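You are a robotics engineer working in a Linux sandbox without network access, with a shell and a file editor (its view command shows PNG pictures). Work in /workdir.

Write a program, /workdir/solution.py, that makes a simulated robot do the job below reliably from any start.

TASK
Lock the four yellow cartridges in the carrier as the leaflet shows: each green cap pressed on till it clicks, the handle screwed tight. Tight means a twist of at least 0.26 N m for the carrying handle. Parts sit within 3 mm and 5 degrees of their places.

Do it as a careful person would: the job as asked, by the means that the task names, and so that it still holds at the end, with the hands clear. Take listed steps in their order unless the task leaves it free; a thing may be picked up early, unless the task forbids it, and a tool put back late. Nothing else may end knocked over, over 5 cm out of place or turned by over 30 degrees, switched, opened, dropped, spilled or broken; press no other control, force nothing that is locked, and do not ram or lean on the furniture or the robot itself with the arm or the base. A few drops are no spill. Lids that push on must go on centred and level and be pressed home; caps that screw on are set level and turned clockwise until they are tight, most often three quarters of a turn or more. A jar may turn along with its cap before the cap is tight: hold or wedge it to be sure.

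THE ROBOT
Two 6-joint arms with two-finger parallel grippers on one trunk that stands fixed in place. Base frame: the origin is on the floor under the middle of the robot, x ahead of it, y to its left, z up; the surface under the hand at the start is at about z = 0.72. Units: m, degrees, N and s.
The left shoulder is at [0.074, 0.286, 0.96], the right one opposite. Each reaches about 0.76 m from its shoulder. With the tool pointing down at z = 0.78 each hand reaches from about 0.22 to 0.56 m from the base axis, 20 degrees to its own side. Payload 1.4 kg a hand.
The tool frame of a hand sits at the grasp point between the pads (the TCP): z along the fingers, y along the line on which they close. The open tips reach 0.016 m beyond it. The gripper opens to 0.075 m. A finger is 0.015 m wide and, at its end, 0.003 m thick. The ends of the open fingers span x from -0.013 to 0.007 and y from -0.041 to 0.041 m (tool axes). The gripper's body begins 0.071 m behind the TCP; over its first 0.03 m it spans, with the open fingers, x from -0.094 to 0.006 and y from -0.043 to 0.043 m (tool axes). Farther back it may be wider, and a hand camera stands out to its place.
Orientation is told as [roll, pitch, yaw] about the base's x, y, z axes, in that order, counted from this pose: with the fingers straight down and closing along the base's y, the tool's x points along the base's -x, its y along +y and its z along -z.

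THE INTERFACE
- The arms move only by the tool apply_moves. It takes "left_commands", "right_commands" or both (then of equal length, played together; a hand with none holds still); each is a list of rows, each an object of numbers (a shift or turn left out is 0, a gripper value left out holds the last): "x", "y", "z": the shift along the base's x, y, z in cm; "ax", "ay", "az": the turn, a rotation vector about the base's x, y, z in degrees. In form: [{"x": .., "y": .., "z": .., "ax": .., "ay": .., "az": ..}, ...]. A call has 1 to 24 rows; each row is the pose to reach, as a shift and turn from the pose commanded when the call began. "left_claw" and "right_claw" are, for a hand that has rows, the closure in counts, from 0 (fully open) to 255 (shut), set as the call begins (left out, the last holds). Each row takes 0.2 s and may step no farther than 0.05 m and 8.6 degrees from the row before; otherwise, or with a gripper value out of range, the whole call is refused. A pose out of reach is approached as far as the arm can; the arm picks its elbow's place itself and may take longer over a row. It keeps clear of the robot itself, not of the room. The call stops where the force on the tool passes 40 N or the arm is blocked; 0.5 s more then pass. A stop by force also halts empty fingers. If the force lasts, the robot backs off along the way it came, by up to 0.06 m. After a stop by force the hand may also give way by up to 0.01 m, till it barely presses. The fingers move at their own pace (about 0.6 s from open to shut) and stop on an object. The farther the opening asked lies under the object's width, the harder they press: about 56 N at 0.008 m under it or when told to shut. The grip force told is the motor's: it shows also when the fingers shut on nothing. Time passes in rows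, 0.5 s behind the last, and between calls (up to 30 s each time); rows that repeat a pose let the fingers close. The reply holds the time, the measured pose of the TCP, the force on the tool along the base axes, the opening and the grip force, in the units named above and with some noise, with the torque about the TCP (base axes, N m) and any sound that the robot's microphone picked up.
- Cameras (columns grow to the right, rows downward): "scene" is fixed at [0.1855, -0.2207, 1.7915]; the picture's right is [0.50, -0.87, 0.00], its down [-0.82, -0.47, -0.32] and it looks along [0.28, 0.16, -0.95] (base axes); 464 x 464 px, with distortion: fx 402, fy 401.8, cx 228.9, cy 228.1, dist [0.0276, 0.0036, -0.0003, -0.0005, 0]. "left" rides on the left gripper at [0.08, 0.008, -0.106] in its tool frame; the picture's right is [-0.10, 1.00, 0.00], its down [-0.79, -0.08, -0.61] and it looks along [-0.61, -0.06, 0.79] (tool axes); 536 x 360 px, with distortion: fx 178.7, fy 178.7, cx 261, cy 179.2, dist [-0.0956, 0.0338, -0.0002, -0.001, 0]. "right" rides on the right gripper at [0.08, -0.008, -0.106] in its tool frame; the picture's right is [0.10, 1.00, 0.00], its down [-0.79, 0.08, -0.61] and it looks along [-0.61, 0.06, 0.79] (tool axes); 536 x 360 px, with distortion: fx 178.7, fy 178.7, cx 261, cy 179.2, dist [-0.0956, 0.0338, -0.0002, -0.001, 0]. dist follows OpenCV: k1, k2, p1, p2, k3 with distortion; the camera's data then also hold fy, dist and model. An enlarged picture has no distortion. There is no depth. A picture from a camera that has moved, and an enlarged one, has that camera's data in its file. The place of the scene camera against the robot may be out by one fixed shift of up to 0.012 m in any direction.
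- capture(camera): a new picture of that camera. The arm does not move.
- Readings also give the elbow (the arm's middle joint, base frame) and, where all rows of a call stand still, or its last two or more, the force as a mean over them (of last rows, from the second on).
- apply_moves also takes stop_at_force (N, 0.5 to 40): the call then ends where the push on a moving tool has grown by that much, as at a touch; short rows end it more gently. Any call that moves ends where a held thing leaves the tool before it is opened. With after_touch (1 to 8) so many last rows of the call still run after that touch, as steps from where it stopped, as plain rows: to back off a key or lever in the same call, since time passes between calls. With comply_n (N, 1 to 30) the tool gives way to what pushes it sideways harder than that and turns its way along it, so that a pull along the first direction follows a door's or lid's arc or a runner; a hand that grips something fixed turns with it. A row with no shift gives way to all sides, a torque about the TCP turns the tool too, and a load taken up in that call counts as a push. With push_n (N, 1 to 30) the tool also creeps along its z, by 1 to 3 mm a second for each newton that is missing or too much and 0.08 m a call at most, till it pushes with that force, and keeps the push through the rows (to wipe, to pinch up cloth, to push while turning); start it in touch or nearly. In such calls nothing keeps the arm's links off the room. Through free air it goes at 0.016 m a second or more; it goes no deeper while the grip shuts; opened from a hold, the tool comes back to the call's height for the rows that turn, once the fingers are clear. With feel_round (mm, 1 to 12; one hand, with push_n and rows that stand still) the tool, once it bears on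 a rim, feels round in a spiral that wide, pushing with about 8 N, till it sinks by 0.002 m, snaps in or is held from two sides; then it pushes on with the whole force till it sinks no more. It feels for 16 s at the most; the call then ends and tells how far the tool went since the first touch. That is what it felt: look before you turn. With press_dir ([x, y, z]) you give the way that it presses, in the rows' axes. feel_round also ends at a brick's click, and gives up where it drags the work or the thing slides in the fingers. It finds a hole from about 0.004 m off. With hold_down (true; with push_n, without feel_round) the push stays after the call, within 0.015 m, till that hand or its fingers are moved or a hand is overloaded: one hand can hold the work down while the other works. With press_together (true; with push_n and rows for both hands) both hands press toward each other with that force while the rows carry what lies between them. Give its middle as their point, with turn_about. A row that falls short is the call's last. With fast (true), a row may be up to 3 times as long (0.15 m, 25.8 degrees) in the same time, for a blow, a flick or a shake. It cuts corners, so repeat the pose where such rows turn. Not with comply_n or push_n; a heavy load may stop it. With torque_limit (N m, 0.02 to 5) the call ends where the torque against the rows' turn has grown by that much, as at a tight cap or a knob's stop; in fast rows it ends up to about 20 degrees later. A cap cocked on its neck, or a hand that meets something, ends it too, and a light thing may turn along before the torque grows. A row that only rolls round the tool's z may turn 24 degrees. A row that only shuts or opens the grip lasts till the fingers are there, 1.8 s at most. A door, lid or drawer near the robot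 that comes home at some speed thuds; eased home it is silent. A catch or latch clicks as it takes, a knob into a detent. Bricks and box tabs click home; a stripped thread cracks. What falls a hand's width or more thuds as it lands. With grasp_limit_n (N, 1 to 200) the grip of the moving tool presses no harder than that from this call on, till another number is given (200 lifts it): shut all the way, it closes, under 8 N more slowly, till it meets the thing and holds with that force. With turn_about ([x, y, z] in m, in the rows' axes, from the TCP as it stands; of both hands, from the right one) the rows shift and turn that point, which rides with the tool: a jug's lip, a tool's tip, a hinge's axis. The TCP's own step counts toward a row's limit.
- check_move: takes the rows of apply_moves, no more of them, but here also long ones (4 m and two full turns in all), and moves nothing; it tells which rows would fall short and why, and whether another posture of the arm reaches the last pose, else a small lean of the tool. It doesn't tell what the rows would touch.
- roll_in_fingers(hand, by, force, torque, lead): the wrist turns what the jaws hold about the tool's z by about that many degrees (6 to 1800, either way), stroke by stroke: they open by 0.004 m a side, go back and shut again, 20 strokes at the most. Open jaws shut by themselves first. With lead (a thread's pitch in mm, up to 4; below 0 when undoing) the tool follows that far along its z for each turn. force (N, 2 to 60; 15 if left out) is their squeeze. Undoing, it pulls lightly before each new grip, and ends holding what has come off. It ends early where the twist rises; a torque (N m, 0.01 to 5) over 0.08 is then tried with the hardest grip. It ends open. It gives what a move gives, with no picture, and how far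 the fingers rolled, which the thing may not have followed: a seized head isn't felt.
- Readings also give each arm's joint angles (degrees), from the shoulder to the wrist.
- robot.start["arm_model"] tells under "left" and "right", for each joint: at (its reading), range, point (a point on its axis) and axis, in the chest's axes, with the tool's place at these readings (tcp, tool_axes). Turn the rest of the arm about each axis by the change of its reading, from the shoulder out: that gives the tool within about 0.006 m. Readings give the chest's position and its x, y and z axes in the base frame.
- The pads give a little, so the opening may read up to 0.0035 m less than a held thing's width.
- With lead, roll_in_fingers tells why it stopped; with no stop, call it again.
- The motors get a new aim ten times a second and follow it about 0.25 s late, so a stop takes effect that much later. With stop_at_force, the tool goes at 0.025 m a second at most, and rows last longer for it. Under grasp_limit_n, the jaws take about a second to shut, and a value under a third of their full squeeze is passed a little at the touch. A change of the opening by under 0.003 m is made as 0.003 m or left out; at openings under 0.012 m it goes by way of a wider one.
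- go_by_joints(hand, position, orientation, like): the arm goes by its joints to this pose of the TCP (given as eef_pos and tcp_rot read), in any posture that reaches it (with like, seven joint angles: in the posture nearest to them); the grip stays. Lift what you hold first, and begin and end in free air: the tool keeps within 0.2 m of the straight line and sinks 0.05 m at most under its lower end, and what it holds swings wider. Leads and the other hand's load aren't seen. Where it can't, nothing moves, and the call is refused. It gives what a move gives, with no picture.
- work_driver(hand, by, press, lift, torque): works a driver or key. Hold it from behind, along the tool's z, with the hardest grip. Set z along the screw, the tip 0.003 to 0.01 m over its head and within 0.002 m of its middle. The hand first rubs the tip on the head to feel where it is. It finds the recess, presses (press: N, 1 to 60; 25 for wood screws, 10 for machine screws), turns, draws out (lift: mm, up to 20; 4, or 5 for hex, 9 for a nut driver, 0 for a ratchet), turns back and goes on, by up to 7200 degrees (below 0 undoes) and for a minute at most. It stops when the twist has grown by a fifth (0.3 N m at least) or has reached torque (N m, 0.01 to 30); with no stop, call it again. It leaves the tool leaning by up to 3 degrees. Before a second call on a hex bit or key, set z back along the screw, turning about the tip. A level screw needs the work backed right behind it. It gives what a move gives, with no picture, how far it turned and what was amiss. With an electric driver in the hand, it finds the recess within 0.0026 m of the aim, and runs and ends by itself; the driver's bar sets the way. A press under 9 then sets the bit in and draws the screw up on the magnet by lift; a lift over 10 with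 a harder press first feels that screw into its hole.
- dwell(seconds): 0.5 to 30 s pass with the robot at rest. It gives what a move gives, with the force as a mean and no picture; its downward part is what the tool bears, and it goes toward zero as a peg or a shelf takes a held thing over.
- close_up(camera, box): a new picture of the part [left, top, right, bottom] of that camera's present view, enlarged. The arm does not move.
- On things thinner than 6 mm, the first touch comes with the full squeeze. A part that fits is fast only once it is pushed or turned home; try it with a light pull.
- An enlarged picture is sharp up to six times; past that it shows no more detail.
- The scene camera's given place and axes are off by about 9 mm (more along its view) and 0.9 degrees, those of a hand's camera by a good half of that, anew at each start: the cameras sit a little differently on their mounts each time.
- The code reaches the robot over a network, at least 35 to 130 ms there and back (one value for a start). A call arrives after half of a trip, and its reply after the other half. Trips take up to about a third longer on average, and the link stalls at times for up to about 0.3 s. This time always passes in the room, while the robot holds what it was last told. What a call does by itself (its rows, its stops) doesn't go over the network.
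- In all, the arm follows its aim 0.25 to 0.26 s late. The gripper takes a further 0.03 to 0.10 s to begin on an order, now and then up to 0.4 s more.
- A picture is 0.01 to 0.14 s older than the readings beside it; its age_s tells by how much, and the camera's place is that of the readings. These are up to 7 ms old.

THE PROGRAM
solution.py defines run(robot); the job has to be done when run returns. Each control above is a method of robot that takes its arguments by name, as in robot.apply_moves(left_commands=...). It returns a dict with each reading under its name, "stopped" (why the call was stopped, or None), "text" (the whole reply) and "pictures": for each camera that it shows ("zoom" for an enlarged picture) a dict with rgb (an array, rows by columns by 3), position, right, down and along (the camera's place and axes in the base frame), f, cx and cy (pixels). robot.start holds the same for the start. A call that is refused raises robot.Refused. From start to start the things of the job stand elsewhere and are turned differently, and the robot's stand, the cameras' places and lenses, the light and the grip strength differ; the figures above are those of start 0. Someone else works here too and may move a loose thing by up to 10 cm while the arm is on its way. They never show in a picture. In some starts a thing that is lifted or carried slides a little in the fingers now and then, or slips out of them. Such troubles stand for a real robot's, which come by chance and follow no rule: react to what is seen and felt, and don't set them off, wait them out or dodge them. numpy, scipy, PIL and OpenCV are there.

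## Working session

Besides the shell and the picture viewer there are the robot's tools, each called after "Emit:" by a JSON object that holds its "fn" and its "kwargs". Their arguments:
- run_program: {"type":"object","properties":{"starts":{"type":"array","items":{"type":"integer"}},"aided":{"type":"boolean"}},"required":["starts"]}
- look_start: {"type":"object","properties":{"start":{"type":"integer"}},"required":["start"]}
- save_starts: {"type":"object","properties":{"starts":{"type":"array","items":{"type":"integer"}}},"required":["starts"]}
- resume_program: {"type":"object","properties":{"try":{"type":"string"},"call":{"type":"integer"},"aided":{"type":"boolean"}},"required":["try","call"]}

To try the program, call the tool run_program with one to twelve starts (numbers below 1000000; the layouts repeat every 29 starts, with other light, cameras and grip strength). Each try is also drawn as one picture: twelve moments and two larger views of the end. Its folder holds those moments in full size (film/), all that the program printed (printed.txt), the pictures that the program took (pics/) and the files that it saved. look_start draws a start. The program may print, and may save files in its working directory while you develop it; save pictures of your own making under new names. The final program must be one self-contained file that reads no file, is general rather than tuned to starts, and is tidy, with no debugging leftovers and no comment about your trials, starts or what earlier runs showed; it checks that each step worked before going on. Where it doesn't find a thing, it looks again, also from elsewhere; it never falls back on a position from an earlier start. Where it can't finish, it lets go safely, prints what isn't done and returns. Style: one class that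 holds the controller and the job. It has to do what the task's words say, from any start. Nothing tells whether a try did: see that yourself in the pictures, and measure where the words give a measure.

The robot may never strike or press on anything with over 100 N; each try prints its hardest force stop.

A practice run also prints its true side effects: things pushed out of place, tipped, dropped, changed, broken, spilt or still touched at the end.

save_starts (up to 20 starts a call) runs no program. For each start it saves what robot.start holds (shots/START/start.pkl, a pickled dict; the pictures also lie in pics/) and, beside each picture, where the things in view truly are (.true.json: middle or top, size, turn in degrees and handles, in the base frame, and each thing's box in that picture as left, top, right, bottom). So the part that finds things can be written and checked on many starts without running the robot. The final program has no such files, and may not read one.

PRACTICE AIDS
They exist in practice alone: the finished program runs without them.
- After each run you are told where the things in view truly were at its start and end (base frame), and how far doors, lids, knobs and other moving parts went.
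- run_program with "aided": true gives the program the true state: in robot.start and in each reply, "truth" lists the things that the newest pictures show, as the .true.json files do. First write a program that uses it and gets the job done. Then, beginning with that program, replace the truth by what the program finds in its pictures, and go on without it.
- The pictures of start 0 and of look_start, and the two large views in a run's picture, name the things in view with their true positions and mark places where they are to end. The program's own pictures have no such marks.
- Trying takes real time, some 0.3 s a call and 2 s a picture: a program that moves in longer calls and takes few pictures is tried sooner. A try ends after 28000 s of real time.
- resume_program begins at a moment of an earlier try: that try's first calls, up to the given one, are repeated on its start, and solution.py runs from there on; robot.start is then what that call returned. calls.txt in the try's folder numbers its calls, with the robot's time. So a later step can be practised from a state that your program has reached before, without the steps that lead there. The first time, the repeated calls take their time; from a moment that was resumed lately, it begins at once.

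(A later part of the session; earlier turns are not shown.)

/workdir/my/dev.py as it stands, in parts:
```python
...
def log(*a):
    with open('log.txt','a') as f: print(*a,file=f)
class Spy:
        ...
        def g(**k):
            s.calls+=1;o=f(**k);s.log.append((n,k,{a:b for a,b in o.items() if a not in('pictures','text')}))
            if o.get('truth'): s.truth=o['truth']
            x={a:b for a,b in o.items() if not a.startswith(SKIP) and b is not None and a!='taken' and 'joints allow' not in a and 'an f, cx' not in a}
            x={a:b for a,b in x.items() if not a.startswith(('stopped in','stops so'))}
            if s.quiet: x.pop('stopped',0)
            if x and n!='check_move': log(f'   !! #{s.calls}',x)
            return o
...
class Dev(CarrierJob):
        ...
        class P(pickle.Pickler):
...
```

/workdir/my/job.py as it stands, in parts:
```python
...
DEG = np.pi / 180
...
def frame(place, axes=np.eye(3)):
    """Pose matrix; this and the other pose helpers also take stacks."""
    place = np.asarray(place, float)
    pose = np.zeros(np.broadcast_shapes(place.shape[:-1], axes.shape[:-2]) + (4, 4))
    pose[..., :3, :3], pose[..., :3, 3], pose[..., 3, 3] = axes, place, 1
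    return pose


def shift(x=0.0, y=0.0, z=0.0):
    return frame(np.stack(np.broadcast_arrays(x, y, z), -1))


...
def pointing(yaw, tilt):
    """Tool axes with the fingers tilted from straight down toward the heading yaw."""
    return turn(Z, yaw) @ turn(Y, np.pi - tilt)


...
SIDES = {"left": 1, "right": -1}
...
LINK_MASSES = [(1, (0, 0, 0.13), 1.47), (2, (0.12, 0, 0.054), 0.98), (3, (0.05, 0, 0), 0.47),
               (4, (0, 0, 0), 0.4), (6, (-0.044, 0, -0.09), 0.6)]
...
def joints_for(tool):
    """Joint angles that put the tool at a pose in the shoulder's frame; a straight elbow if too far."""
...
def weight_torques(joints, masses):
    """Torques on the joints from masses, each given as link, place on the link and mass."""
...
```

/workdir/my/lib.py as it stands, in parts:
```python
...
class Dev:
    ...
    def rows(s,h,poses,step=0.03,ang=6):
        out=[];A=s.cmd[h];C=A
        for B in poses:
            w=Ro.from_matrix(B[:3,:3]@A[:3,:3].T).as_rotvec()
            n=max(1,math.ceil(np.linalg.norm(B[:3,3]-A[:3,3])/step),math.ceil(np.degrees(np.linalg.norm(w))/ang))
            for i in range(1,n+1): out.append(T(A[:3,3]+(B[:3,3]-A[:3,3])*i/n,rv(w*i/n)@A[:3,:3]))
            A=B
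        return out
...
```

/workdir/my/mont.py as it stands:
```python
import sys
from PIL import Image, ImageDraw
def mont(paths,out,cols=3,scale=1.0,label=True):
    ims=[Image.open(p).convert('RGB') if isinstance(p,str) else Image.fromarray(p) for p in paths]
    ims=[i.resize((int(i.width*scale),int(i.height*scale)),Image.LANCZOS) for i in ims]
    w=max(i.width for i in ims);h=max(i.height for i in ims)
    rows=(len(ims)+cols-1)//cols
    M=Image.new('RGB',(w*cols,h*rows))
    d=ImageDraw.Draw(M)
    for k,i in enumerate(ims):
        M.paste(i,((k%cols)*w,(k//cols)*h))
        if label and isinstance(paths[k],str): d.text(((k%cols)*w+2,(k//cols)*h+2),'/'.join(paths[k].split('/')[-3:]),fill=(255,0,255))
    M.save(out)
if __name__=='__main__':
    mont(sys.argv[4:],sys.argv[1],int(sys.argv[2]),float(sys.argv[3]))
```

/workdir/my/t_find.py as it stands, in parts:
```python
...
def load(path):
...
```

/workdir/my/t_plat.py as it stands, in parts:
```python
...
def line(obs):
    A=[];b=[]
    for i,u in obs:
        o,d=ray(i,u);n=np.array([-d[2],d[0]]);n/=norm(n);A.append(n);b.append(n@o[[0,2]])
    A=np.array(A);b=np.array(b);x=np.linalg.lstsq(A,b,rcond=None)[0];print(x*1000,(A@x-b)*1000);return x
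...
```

View /workdir/my/a.png

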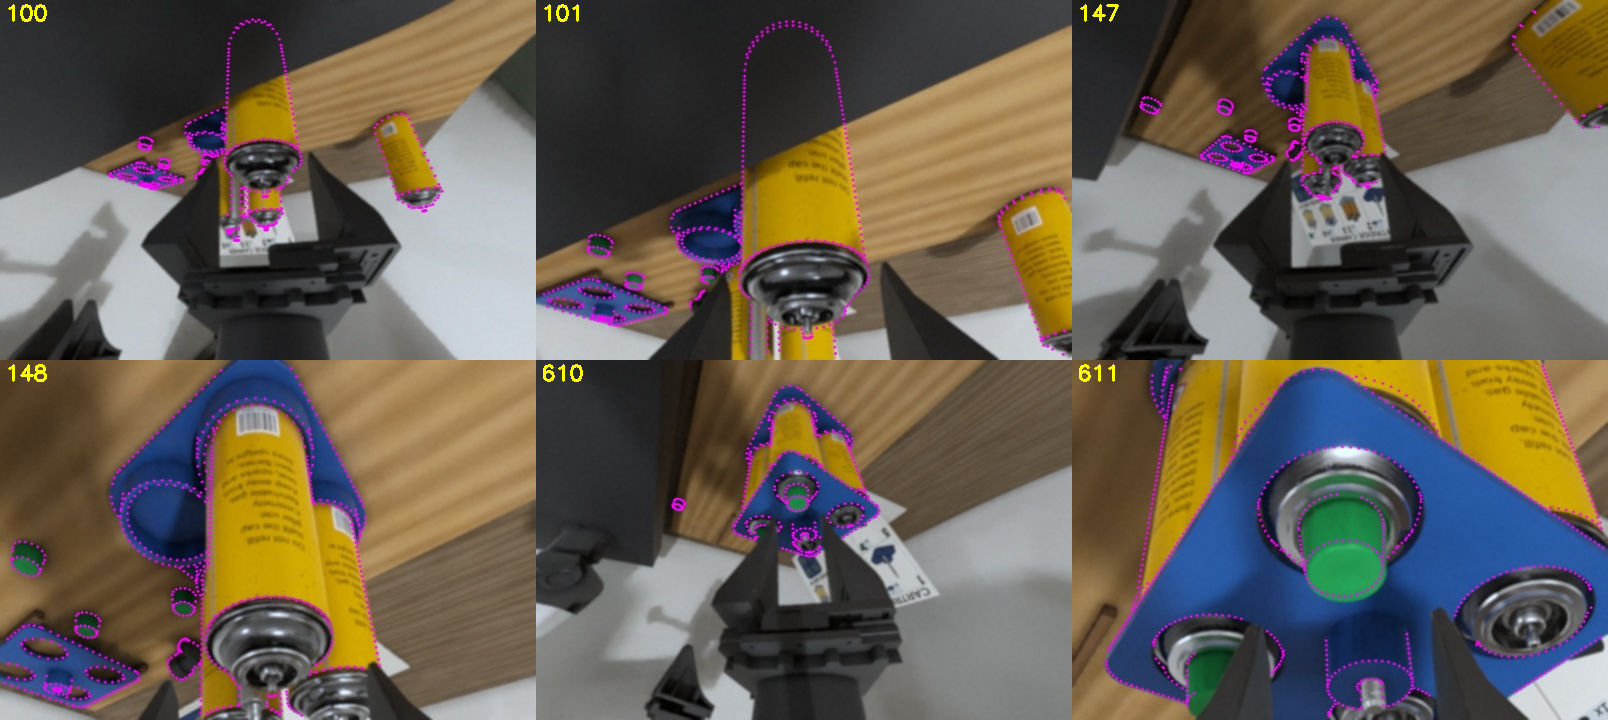

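```bash
cd /workdir/runs/029_start8; awk '{n=substr($1,2)+0; if($1=="!!") n=substr($2,2)+0} n>=975 && n<=1045' log.txt | cut -c1-170; grep -l feel_round ../*/calls.txt; sed -n '958,975p' calls.txt | cut -c1-150; cat ../../my/src/30_vision.py | sed -n '/^def visible_edges/,/^def edge_slopes/p'
```

```text
   #978 t1109 sink at[-0.4  0.5 12.5] lean[ 0.2 -0.3] F[-2.4  0.5 25.7]
   #979 t1111 sink at[-0.1  0.8 11.4] lean[ 0.2 -0.2] F[-2.2  0.6 26.2]
   #980 t1112 sunk at[-0.3  0.1 11.1] lean[0.3 0.3] F[-4.  -4.  25.4]
  #984 t1114 look cap m0.50 err[ 0.7 -0.4 -0.8] true[-41.  39. 207.] tilt 0.4/1 yaw 59.0 hand[-0.2 -0.6 24.8]
#984 t1114 SETBACK the cap doesn't go into its seat
  #987 t1116 look cap m0.54 err[ 0.3 -0.3  0.3] true[-41.  39. 207.] tilt 1.7/0 yaw 60.0 hand[-0.1 -0.6 25. ]
#989 t1122 SETBACK row 1 steps farther than a row can; nothing moved
  #992 t1123 look cap m0.00 err[11.6  8.8  1. ] true[-32. -58. 188.] tilt 41.5/8 yaw 176.0 hand[-0.2 -0.6 24.9] BAD carrier 0.04/7
  #994 t1123 look cap m0.57 err[  1.1 -15.3   0.6] true[-21. -33. 190.] tilt 43.3/47 yaw -24.0 hand[-2.2 -0.5 23.9] BAD carrier 0.00/6
   !! #995 {'heard': 'thud'}
#996 t1128 SETBACK row 1 steps farther than a row can; nothing moved
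  #999 t1130 look cap m0.25 err[  5.5 -90.4 -26.1] true[  10. -131.  128.] tilt 13.4/33 yaw -76.0 hand[-2.1 -0.5 23.8] BAD carrier 0.02/63 BAD handle 0.05/20
  #1001 t1130 look cap m0.71 err[ 10.  -87.5 -25.9] true[  10. -131.  128.] tilt 12.4/33 yaw -76.0 hand[-8.  -0.5 21.6] BAD carrier 0.02/63 BAD handle 0.05/20
  #1004 t1134 look cap m0.07 err[ 25.3 -18.2  -1.9] true[  21. -105.   52.] tilt 3.9/93 yaw -145.0 hand[-8.  -0.5 21.6] BAD carrier 0.00/60 BAD handle 0.00/10
  #1006 t1134 look cap m0.07 err[ 25.3 -18.2  -1.9] true[  21. -105.   52.] tilt 3.9/93 yaw -145.0 hand[-8.  -0.5 21.7] BAD carrier 0.00/60 BAD handle 0.09/11
  #1008 t1134 look cap m0.10 err[ 25.7 -18.4  -3.9] true[  21. -105.   52.] tilt 3.9/93 yaw -145.0 hand[-9.  -0.5 23.5] BAD carrier 0.00/59 BAD handle 0.00/9
   !! #1010 {'heard': 'pop'}
   #1010 t1140 sink at[11.3  2.  37.4] lean[-3.7 -1. ] F[-0.1 -9.6 18.4]
   #1011 t1142 sink at[-3.   0.8  1.7] lean[-1.3  0.5] F[ 3.3 -3.7  9.1]
   #1012 t1145 sink at[-3.   1.2 -0.8] lean[0.1 0.2] F[-0.6 -6.2 20.9]
   #1013 t1146 sink at[-3.   1.5 -0.8] lean[ 0.7 -0.3] F[ 5.5 -5.6 19.6]
   #1014 t1148 sunk at[-3.2  1.9 -0.6] lean[ 0.9 -0.5] F[ 5.9 -4.2 21.8]
   !! #1016 {'stopped': 'stopped in row 1 (right hand): the force on the tool passed its limit at 62 N (the readings are from after the stop); the commanded pose is now t
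  #1019 t1152 look cap m0.87 err[ 18.    4.4 -30.9] true[  27. -124.   30.] tilt 3.8/0 yaw -133.0 BAD carrier 0.06/80
#1019 t1152 PLAN cap at[ 389.4 -106.4  743.2] right cost 2.6 w23 tilt 15 -> seat[303.1  51.9 924. ] lean 0
#1022 t1158 GONE cap 0.10/21 err[ 481.6 -318.7  -45. ] true[  27. -124.   30.] tilt 0.0/0 yaw -133.0
  #1023 t1158 look cap m0.72 err[ 17.1   6.2 -30.8] true[  27. -124.   30.] tilt 4.1/0 yaw -133.0 BAD carrier 0.05/88
  #1030 t1164 look cap m0.82 err[ 12.6   6.7 -31.3] true[  31. -124.   30.] tilt 4.1/0 yaw -133.0 BAD carrier 0.07/84
  #1035 t1169 at grasp miss[-2.3 -1.2 -7. ]
  #1039 t1171 look cap m0.89 err[ 12.7  10.4 -26.4] true[  30. -130.   34.] tilt 5.3/2 yaw -131.0 hand[-4.5 -0.1 16. ] BAD carrier 0.06/78 BAD handle 0.07/15
   !! #1040 {'heard': 'pop, thud'}
  #1042 t1176 look cap m0.68 err[  0.5  -7.9 -29.6] true[-43.  55. 258.] tilt 1.4/4 yaw -179.0 hand[-4.   0.1 16.4] BAD carrier 0.01/88
  #1044 t1176 look cap m1.00 err[  0.5  -7.6 -30.2] true[-43.  55. 258.] tilt 7.8/4 yaw -179.0 hand[-2.9  0.3 17.2] BAD carrier 0.00/89
958 1092.3 s apply_moves
959 1093.2 s apply_moves
960 1094.0 s apply_moves
961 1094.8 s apply_moves
962 1095.7 s apply_moves
963 1096.9 s apply_moves
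964 1097.9 s apply_moves
965 1099.4 s apply_moves
966 1100.4 s apply_moves
967 1101.8 s apply_moves
968 1102.9 s apply_moves
969 1103.0 s capture
970 1103.3 s close_up
971 1104.7 s apply_moves
972 1105.6 s apply_moves
973 1106.4 s apply_moves
974 1107.2 s apply_moves
975 1108.1 s apply_moves
def visible_edges(view, pose, kind, scene, hulls):
    """Points on the edges that a part should show, with their pixels and outward normals.

    The part's pose, the scene and the hulls of the robot are given in the camera's frame.
    """
    step = 6 * max(norm(apply(pose, kind.middle)), 0.08) / view.focal[0]
    rows = []
    for solid in kind.solids:
        edges = (plate_edges if solid.profile is None else lathe_edges)(solid, inv(pose @ solid.at)[:3, 3], step)
        edges[:, :9] = (edges[:, :9].reshape(-1, 3) @ solid.at[:3, :3].T).reshape(-1, 9)
        edges[:, :3] += solid.at[:3, 3]
        rows.append(edges)
    rows = np.vstack(rows)
    pixels = project(view, apply(pose, rows[:, :3]))
    rows = rows[((pixels > 4) & (pixels < np.array(view.image.shape[1::-1]) - 5)).all(1)]
    points, paint = apply(pose, rows[:, :3]), rows[:, 9].astype(int)
    pixels, distance = project(view, points), norm(points, axis=1)
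    along, outward = (project(view, points + 1e-4 * rows[:, i:i + 3] @ pose[:3, :3].T) - pixels for i in (3, 6))
    normals = along[:, ::-1] * [1, -1] / (norm(along, axis=1, keepdims=True) + 1e-12)
    normals *= np.where((normals * outward).sum(1, keepdims=True) < 0, -1, 1)
    aside = np.c_[normals, 0 * distance] * points[:, 2:] / view.focal[0] * 1.5
    depth, met = (found.reshape(2, -1) for found in cast(scene, np.vstack([points + aside, points - aside])))
    keep = depth[0] * distance > distance - 5 * MM - 2 * norm(aside, axis=1)
    keep &= (depth[1] * distance > distance - 60 * MM) & (met[1] == paint)
    keep &= (met[0] != paint) | (paint == BLUE) | (paint == GREEN)
    for _, planes in hulls:
        toward = (points + aside) @ planes[:, :3].T + 1e-12
        crossing = -planes[:, 3] / toward
        enter, leave = np.where(toward < 0, crossing, 0).max(1), np.where(toward > 0, crossing, np.inf).min(1)
        keep &= (enter > leave) | ((enter > 1) & (paint < BLACK))
    return Record(points=rows[keep, :3], pixels=pixels[keep], normals=normals[keep], paint=paint[keep],
                  inner=(met[0] == paint)[keep])


def seek_edges(view, edges, reach):
    """For each edge point, the offset along its normal of the best edge in the picture, and its strength."""
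    steps = np.arange(-int(reach) - 4, int(reach) + 5)
    line = edges.pixels[:, None] + steps[:, None] * edges.normals[:, None]
    along = edges.normals[:, None, ::-1] * [1, -1]
    colours = sum(sample(view.image, line + aside * along) for aside in (-1.5, 0, 1.5)) / 3
    change = norm(colours[:, 4:-2] - colours[:, 2:-4], axis=2)
    contrast = change / (colours[:, 3:-3].mean(2) + 20)
    like = np.take_along_axis(likeness(colours), edges.paint[:, None, None], 2)[..., 0]
    fits = np.where(edges.inner[:, None], like[:, :-6] * like[:, 6:], np.clip(like[:, :-6] - like[:, 6:], 0, 1))
    peak = np.pad((change[:, 1:-1] >= change[:, 2:]) & (change[:, 1:-1] > change[:, :-2]), ((0, 0), (1, 1)))
    strength, steps = ramp(contrast, 0, 0.12) * fits * peak, steps[3:-3]
    score = strength * (0.3 + 0.7 * ramp(contrast, 0, 0.5)) * np.exp(-(steps / reach) ** 2)
    row, best = np.arange(len(score)), score.argmax(1).clip(1, len(steps) - 2)
    low, mid, high = (change[row, best + i] for i in (-1, 0, 1))
    return steps[best] + np.clip(0.5 * (low - high) / (low - 2 * mid + high - 1e-6), -0.5, 0.5), strength[row, best]


def slide_edges(view, edges, colour, reach):
    """Shift in pixels that lays the whole outline best over a patch of its colour."""
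    outer = ~edges.inner & (edges.paint == colour)
    pixels, normals = edges.pixels[outer], edges.normals[outer]
    if not len(pixels):
        return np.zeros(2)
    shifts = np.array(list(product(np.linspace(-reach, reach, 25), repeat=2)))
    like, band = np.ascontiguousarray(view.like[..., colour]), max(2, reach / 12)
    score = sum(way * sample(like, pixels - way * band * normals + shifts[:, None]).mean(1) for way in (1, -1))
    return shifts[(score - 0.05 * (shifts ** 2).sum(1) / reach ** 2).argmax()]


def edge_slopes(view, pose, edges):
```

```bash
cd /workdir/runs/029_start8; python3 - <<'E'
import cv2,numpy as np,glob
L=[int(f[1:5]) for f in sorted(glob.glob('o*.jpg'))];print([n for n in L if n>980 and n<1030])
def M(names,out,c=3):
    ims=[cv2.resize(cv2.imread(f'o{n:04d}.jpg'),(536,360)) for n in names]
    for im,n in zip(ims,names): cv2.putText(im,str(n),(5,20),0,0.7,(0,255,255),2)
    while len(ims)%c: ims.append(0*ims[0])
    cv2.imwrite(out,np.vstack([np.hstack(ims[i:i+c]) for i in range(0,len(ims),c)]))
M([n for n in L if n>985 and n<1030][:12:2],'/workdir/my/a.png')
E
```

```text
[983, 984, 986, 987, 991, 992, 993, 994, 998, 999, 1000, 1001, 1003, 1004, 1005, 1006, 1007, 1008, 1018, 1019, 1022, 1023, 1029]
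```

View /workdir/my/a.png

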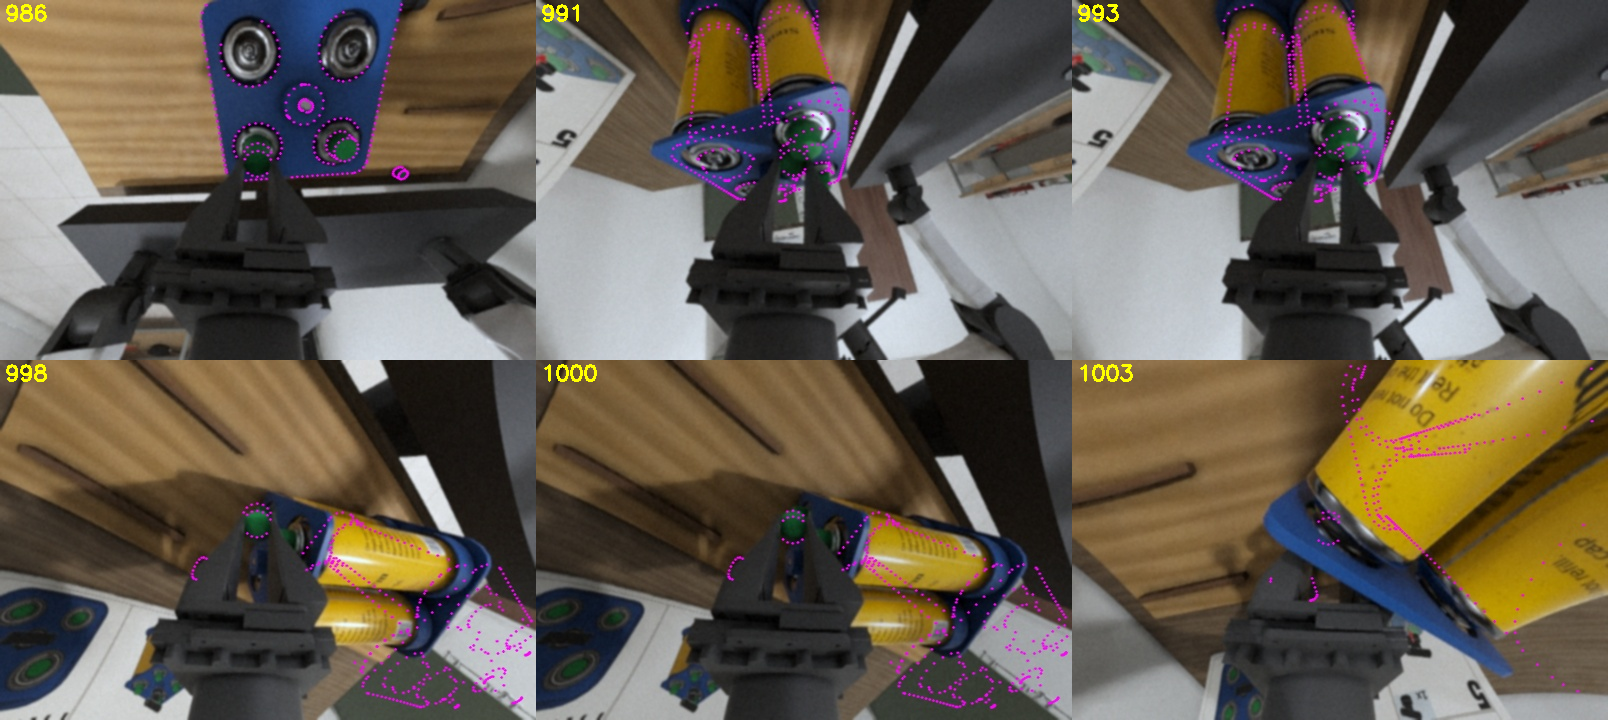

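```bash
cd /workdir/my; cat > t_bias.py <<'E'
from dev import *
L=pickle.load(open(sys.argv[1]+'/log.pkl','rb'))
def rd(o,n): return frame(o[n+'_eef_pos'],Rotation.from_euler('xyz',o[n+'_tcp_rot'],degrees=True).as_matrix())@pointing(0,0)
st=pickle.load(open('/workdir/shots/%s/start.pkl'%sys.argv[1].split('start')[1],'rb'))
sent={n:rd(st,n) for n in SIDES};rows=[]
for i,(f,k,o) in enumerate(L):
    if f!='apply_moves': continue
    n='left' if 'left_commands' in k else 'right';r=k[n+'_commands'][-1];g=lambda a:r.get(a,0)
    s=sent[n];s=frame(s[:3,3]+np.array([g('x'),g('y'),g('z')])/100,Rotation.from_rotvec(np.array([g('ax'),g('ay'),g('az')])*DEG).as_matrix()@s[:3,:3])
    if o['stopped']: s=rd(o,n)
    sent[n]=s;sh=shift(0.06,0.3*SIDES[n],0.96);q=joints_for(inv(sh)@rd(o,n));b=joints_for(inv(sh)@s)-q
    rows.append([i+1,SIDES[n],*(s-rd(o,n))[:3,3]*1000,*b/DEG,o[n+'_width']*1000,o[n+'_ft_force'][2],any('out of reach' in x for x in o)])
R=np.array(rows);free=(R[:,11]>73)&(R[:,0]<620)
for s in (1,-1):
    m=free&(R[:,1]==s);print('free',s,m.sum(),'\nmean',R[m,2:11].mean(0),'\nstd',R[m,2:11].std(0),'\nmin',R[m,2:11].min(0),'\nmax',R[m,2:11].max(0))
print('reach events',R[R[:,13]>0,0])
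for r in R[(R[:,0]>630)&(R[:,0]<800)][::7]: print(r)
E
python3 t_bias.py /workdir/runs/029_start8
```

```text
free 1 88 
mean [ 0.6  0.6 -0.6  0.2  0.1 -0.  -0.1 -0.1  0.1] 
std [1.  1.3 2.3 0.2 0.4 0.4 0.4 0.3 0.3] 
min [-2.  -2.3 -7.6 -0.5 -0.8 -1.4 -0.9 -0.8 -0.6] 
max [3.7 4.2 5.6 0.7 1.3 0.7 1.  0.7 0.7]
free -1 13 
mean [ 0.1 -0.1  0.6 -0.1 -0.1 -0.  -0.   0.  -0.1] 
std [1.6 1.1 1.3 0.2 0.3 0.4 0.3 0.2 0.4] 
min [-2.8 -1.8 -2.1 -0.5 -0.6 -0.5 -0.6 -0.4 -0.8] 
max [2.3 2.3 2.6 0.3 0.5 0.5 0.4 0.5 0.5]
reach events []
[632.   -1.   -1.5  -0.2   2.3   0.3  -0.2  -0.2   0.3  -0.3  -0.2  21.1  -0.5   0. ]
[643.   -1.   -3.    1.3   1.8   0.2  -0.2  -0.4   0.4   0.7  -0.   20.9  -2.7   0. ]
[654.   -1.    0.6  -1.1 -22.4  -0.5   1.9   1.7  -1.7   1.   -0.1  20.9   7.8   0. ]
[663.   -1.   -8.7  -0.1 -24.    0.    1.5   1.9  -1.    2.9  -0.2  20.9   5.7   0. ]
[672.   -1.  -15.9  -3.7 -30.4   0.    2.1   1.8   0.7   4.8  -0.2  20.9   7.    0. ]
[679.   -1.  -21.6  -7.9 -30.3   0.2   2.3   1.3   2.6   5.4   0.3  20.9   2.7   0. ]
[688.   -1.  -39.7 -13.  -56.2   0.7   4.2   3.2   3.    9.5   0.1  20.9  13.4   0. ]
[697.   -1.  -41.2 -17.9 -55.7   0.6   4.4   2.8   4.6   9.5   0.4  20.9  13.6   0. ]
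[708.   -1.  -42.4 -19.8 -64.9   0.9   5.1   4.    3.6   9.1   0.7  20.8  17.7   0. ]
[717.   -1.  -49.  -19.7 -64.7   1.1   4.6   4.3   3.9  10.9   0.2  20.8  17.5   0. ]
[726.   -1.  -53.3 -23.2 -69.6   1.    5.6   3.9   5.2  12.    0.4  20.8  16.4   0. ]
[733.   -1.  -56.7 -27.8 -67.    1.    5.5   3.6   6.8  12.6   0.6  20.8  15.6   0. ]
[742.   -1.  -63.  -23.5 -84.5   1.1   7.2   4.7   4.5  14.7  -0.3  20.8  22.1   0. ]
[751.   -1.  -58.1 -30.2 -77.7   0.8   6.6   4.4   6.1  13.    0.6  20.8  22.5   0. ]
[760.   -1.  -56.8 -29.4 -76.5   0.7   6.5   4.4   5.9  12.9   0.4  20.8  20.1   0. ]
[767.   -1.  -52.2 -24.4 -85.4   0.6   7.1   5.3   3.   12.4   0.1  20.8  25.8   0. ]
[776.   -1.  -49.6 -28.3 -77.2   0.4   6.3   4.9   4.5  11.5   0.2  20.8  19.2   0. ]
[783.   -1.  -48.9 -28.2 -68.9   0.4   5.7   4.    5.6  11.2   0.6  20.8  20.8   0. ]
```

```bash
cd /workdir/my; cat > t_bias2.py <<'E'
from dev import *
import matplotlib; matplotlib.use('Agg'); import matplotlib.pyplot as plt
E
python3 -c "import matplotlib" 2>&1; cat > t_bias2.py <<'E'
from dev import *
def rd(o,n): return frame(o[n+'_eef_pos'],Rotation.from_euler('xyz',o[n+'_tcp_rot'],degrees=True).as_matrix())@pointing(0,0)
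rows=[]
for d,last in (('029_start8',620),('025_start7',900),('027_start8',400)):
    L=pickle.load(open(f'/workdir/runs/{d}/log.pkl','rb'))
    st=pickle.load(open('/workdir/shots/%s/start.pkl'%d.split('start')[1],'rb'))
    sent={n:rd(st,n) for n in SIDES};Q={n:joints_for(inv(shift(0.06,0.3*SIDES[n],0.96))@sent[n]) for n in SIDES}
    for i,(f,k,o) in enumerate(L[:last]):
        if f!='apply_moves': continue
        n='left' if 'left_commands' in k else 'right';sh=shift(0.06,0.3*SIDES[n],0.96);s0=sent[n];P=[s0]
        for r in k[n+'_commands']:
            g=lambda a:r.get(a,0)
            P.append(frame(s0[:3,3]+np.array([g('x'),g('y'),g('z')])/100,Rotation.from_rotvec(np.array([g('ax'),g('ay'),g('az')])*DEG).as_matrix()@s0[:3,:3]))
        s=rd(o,n) if o['stopped'] else P[-1];sent[n]=s;C=joints_for(inv(sh)@np.array(P));q=joints_for(inv(sh)@rd(o,n))
        w=o[n+'_width']
        if not o['stopped'] and n+'_claw' not in k and (w>0.073 or 0.035<w<0.05): rows.append([d[-1]=='8',SIDES[n],len(P)-1,*(C[-1]-q)/DEG,*(C[-1]-C[-2])/DEG,*(q-Q[n])/DEG,*(C[-1]-C[0])/DEG,*weight_torques(q,LINK_MASSES)])
        Q[n]=q
R=np.array(rows,float);print(len(R));np.set_printoptions(precision=2)
im=np.full((600,1500,3),255,np.uint8)
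for j in range(6):
    lag,last,moved=R[:,3+j],R[:,9+j],R[:,15+j]
    for row,x in enumerate((last,moved)):
        cv2.line(im,(250*j+125,300*row+10),(250*j+125,300*row+290),(200,200,200));cv2.line(im,(250*j+10,300*row+150),(250*j+240,300*row+150),(200,200,200))
        for a,b,c,s in zip(x,lag,R[:,0],R[:,1]): cv2.circle(im,(int(250*j+125+np.clip(np.arcsinh(a*5)*25,-120,120)),int(300*row+150-np.clip(b*100,-145,145))),2,[(255,0,0),(0,160,0),(0,0,255),(0,160,255)][int(2*c+(s>0))],-1)
cv2.imwrite('a.png',im)
E
python3 t_bias2.py
```

```text
Traceback (most recent call last):
  File "<string>", line 1, in <module>
    import matplotlib
ModuleNotFoundError: No module named 'matplotlib'
264
```

View /workdir/my/a.png

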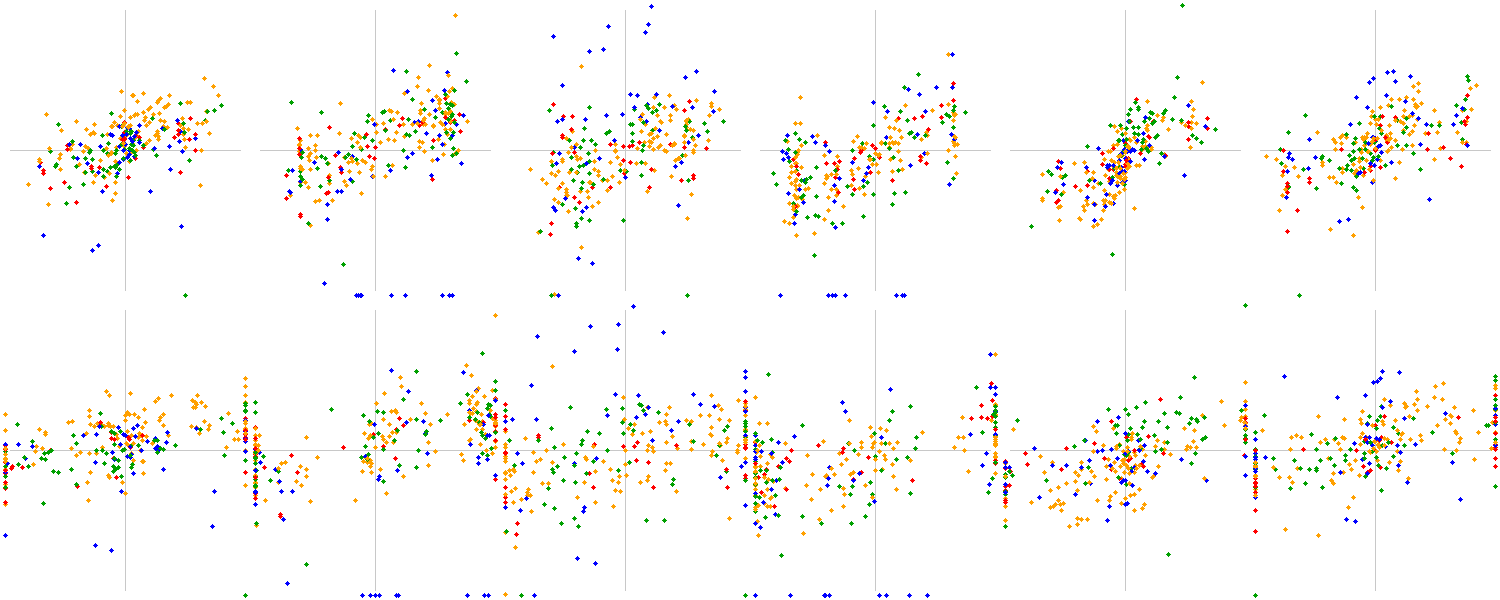

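```bash
cd /workdir/runs/029_start8; python3 - <<'E'
import cv2,numpy as np,glob
def M(names,out,c=2,k=1.5):
    ims=[cv2.resize(cv2.imread(f'o{n:04d}.jpg'),None,fx=k,fy=k,interpolation=cv2.INTER_CUBIC)[:int(358*k),:int(534*k)] for n in names]
    for im,n in zip(ims,names): cv2.putText(im,str(n),(5,20),0,0.7,(0,255,255),2)
    cv2.imwrite(out,np.vstack([np.hstack(ims[i:i+c]) for i in range(0,len(ims),c)]))
M([425,426,542,543],'/workdir/my/a.png')
E
```

```text
Traceback (most recent call last):
  File "<stdin>", line 6, in <module>
  File "<stdin>", line 5, in M
ValueError: all the input array dimensions except for the concatenation axis must match exactly, but along dimension 0, the array at index 0 has size 537 and the array at index 1 has size 536
```

View /workdir/my/a.png

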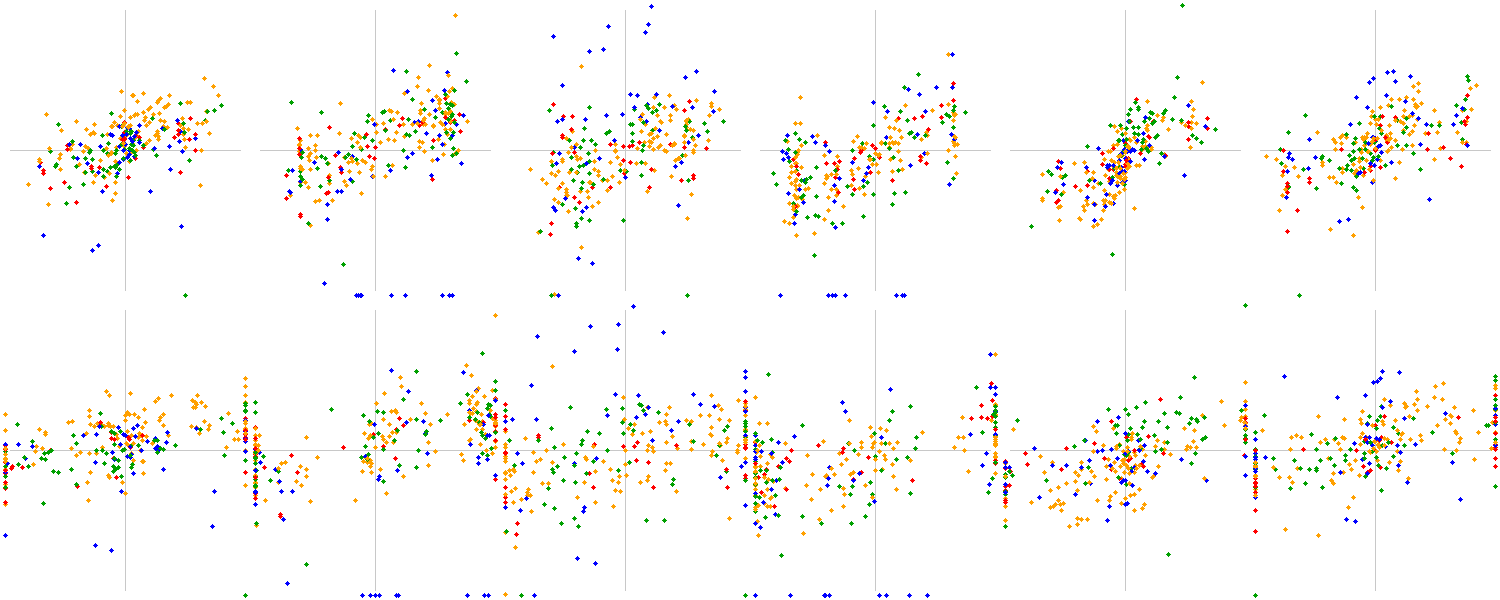

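```bash
cat > /workdir/my/mo.py <<'E'
"""mo.py RUN cols scale n n n -> a.png"""
import cv2,numpy as np,glob,sys
d=glob.glob(f'/workdir/runs/{sys.argv[1]}*')[0];c=int(sys.argv[2]);k=float(sys.argv[3]);names=[int(n) for n in sys.argv[4:]]
ims=[cv2.resize(cv2.imread(f'{d}/o{n:04d}.jpg'),(int(536*k),int(360*k)),interpolation=cv2.INTER_CUBIC) for n in names]
for im,n in zip(ims,names): cv2.putText(im,str(n),(5,20),0,0.7,(0,255,255),2)
while len(ims)%c: ims.append(0*ims[0])
cv2.imwrite('/workdir/my/a.png',np.vstack([np.hstack(ims[i:i+c]) for i in range(0,len(ims),c)]))
E
cd /workdir/my; python3 mo.py 029 2 1.5 425 426 542 543
```

```text
(no output)
```

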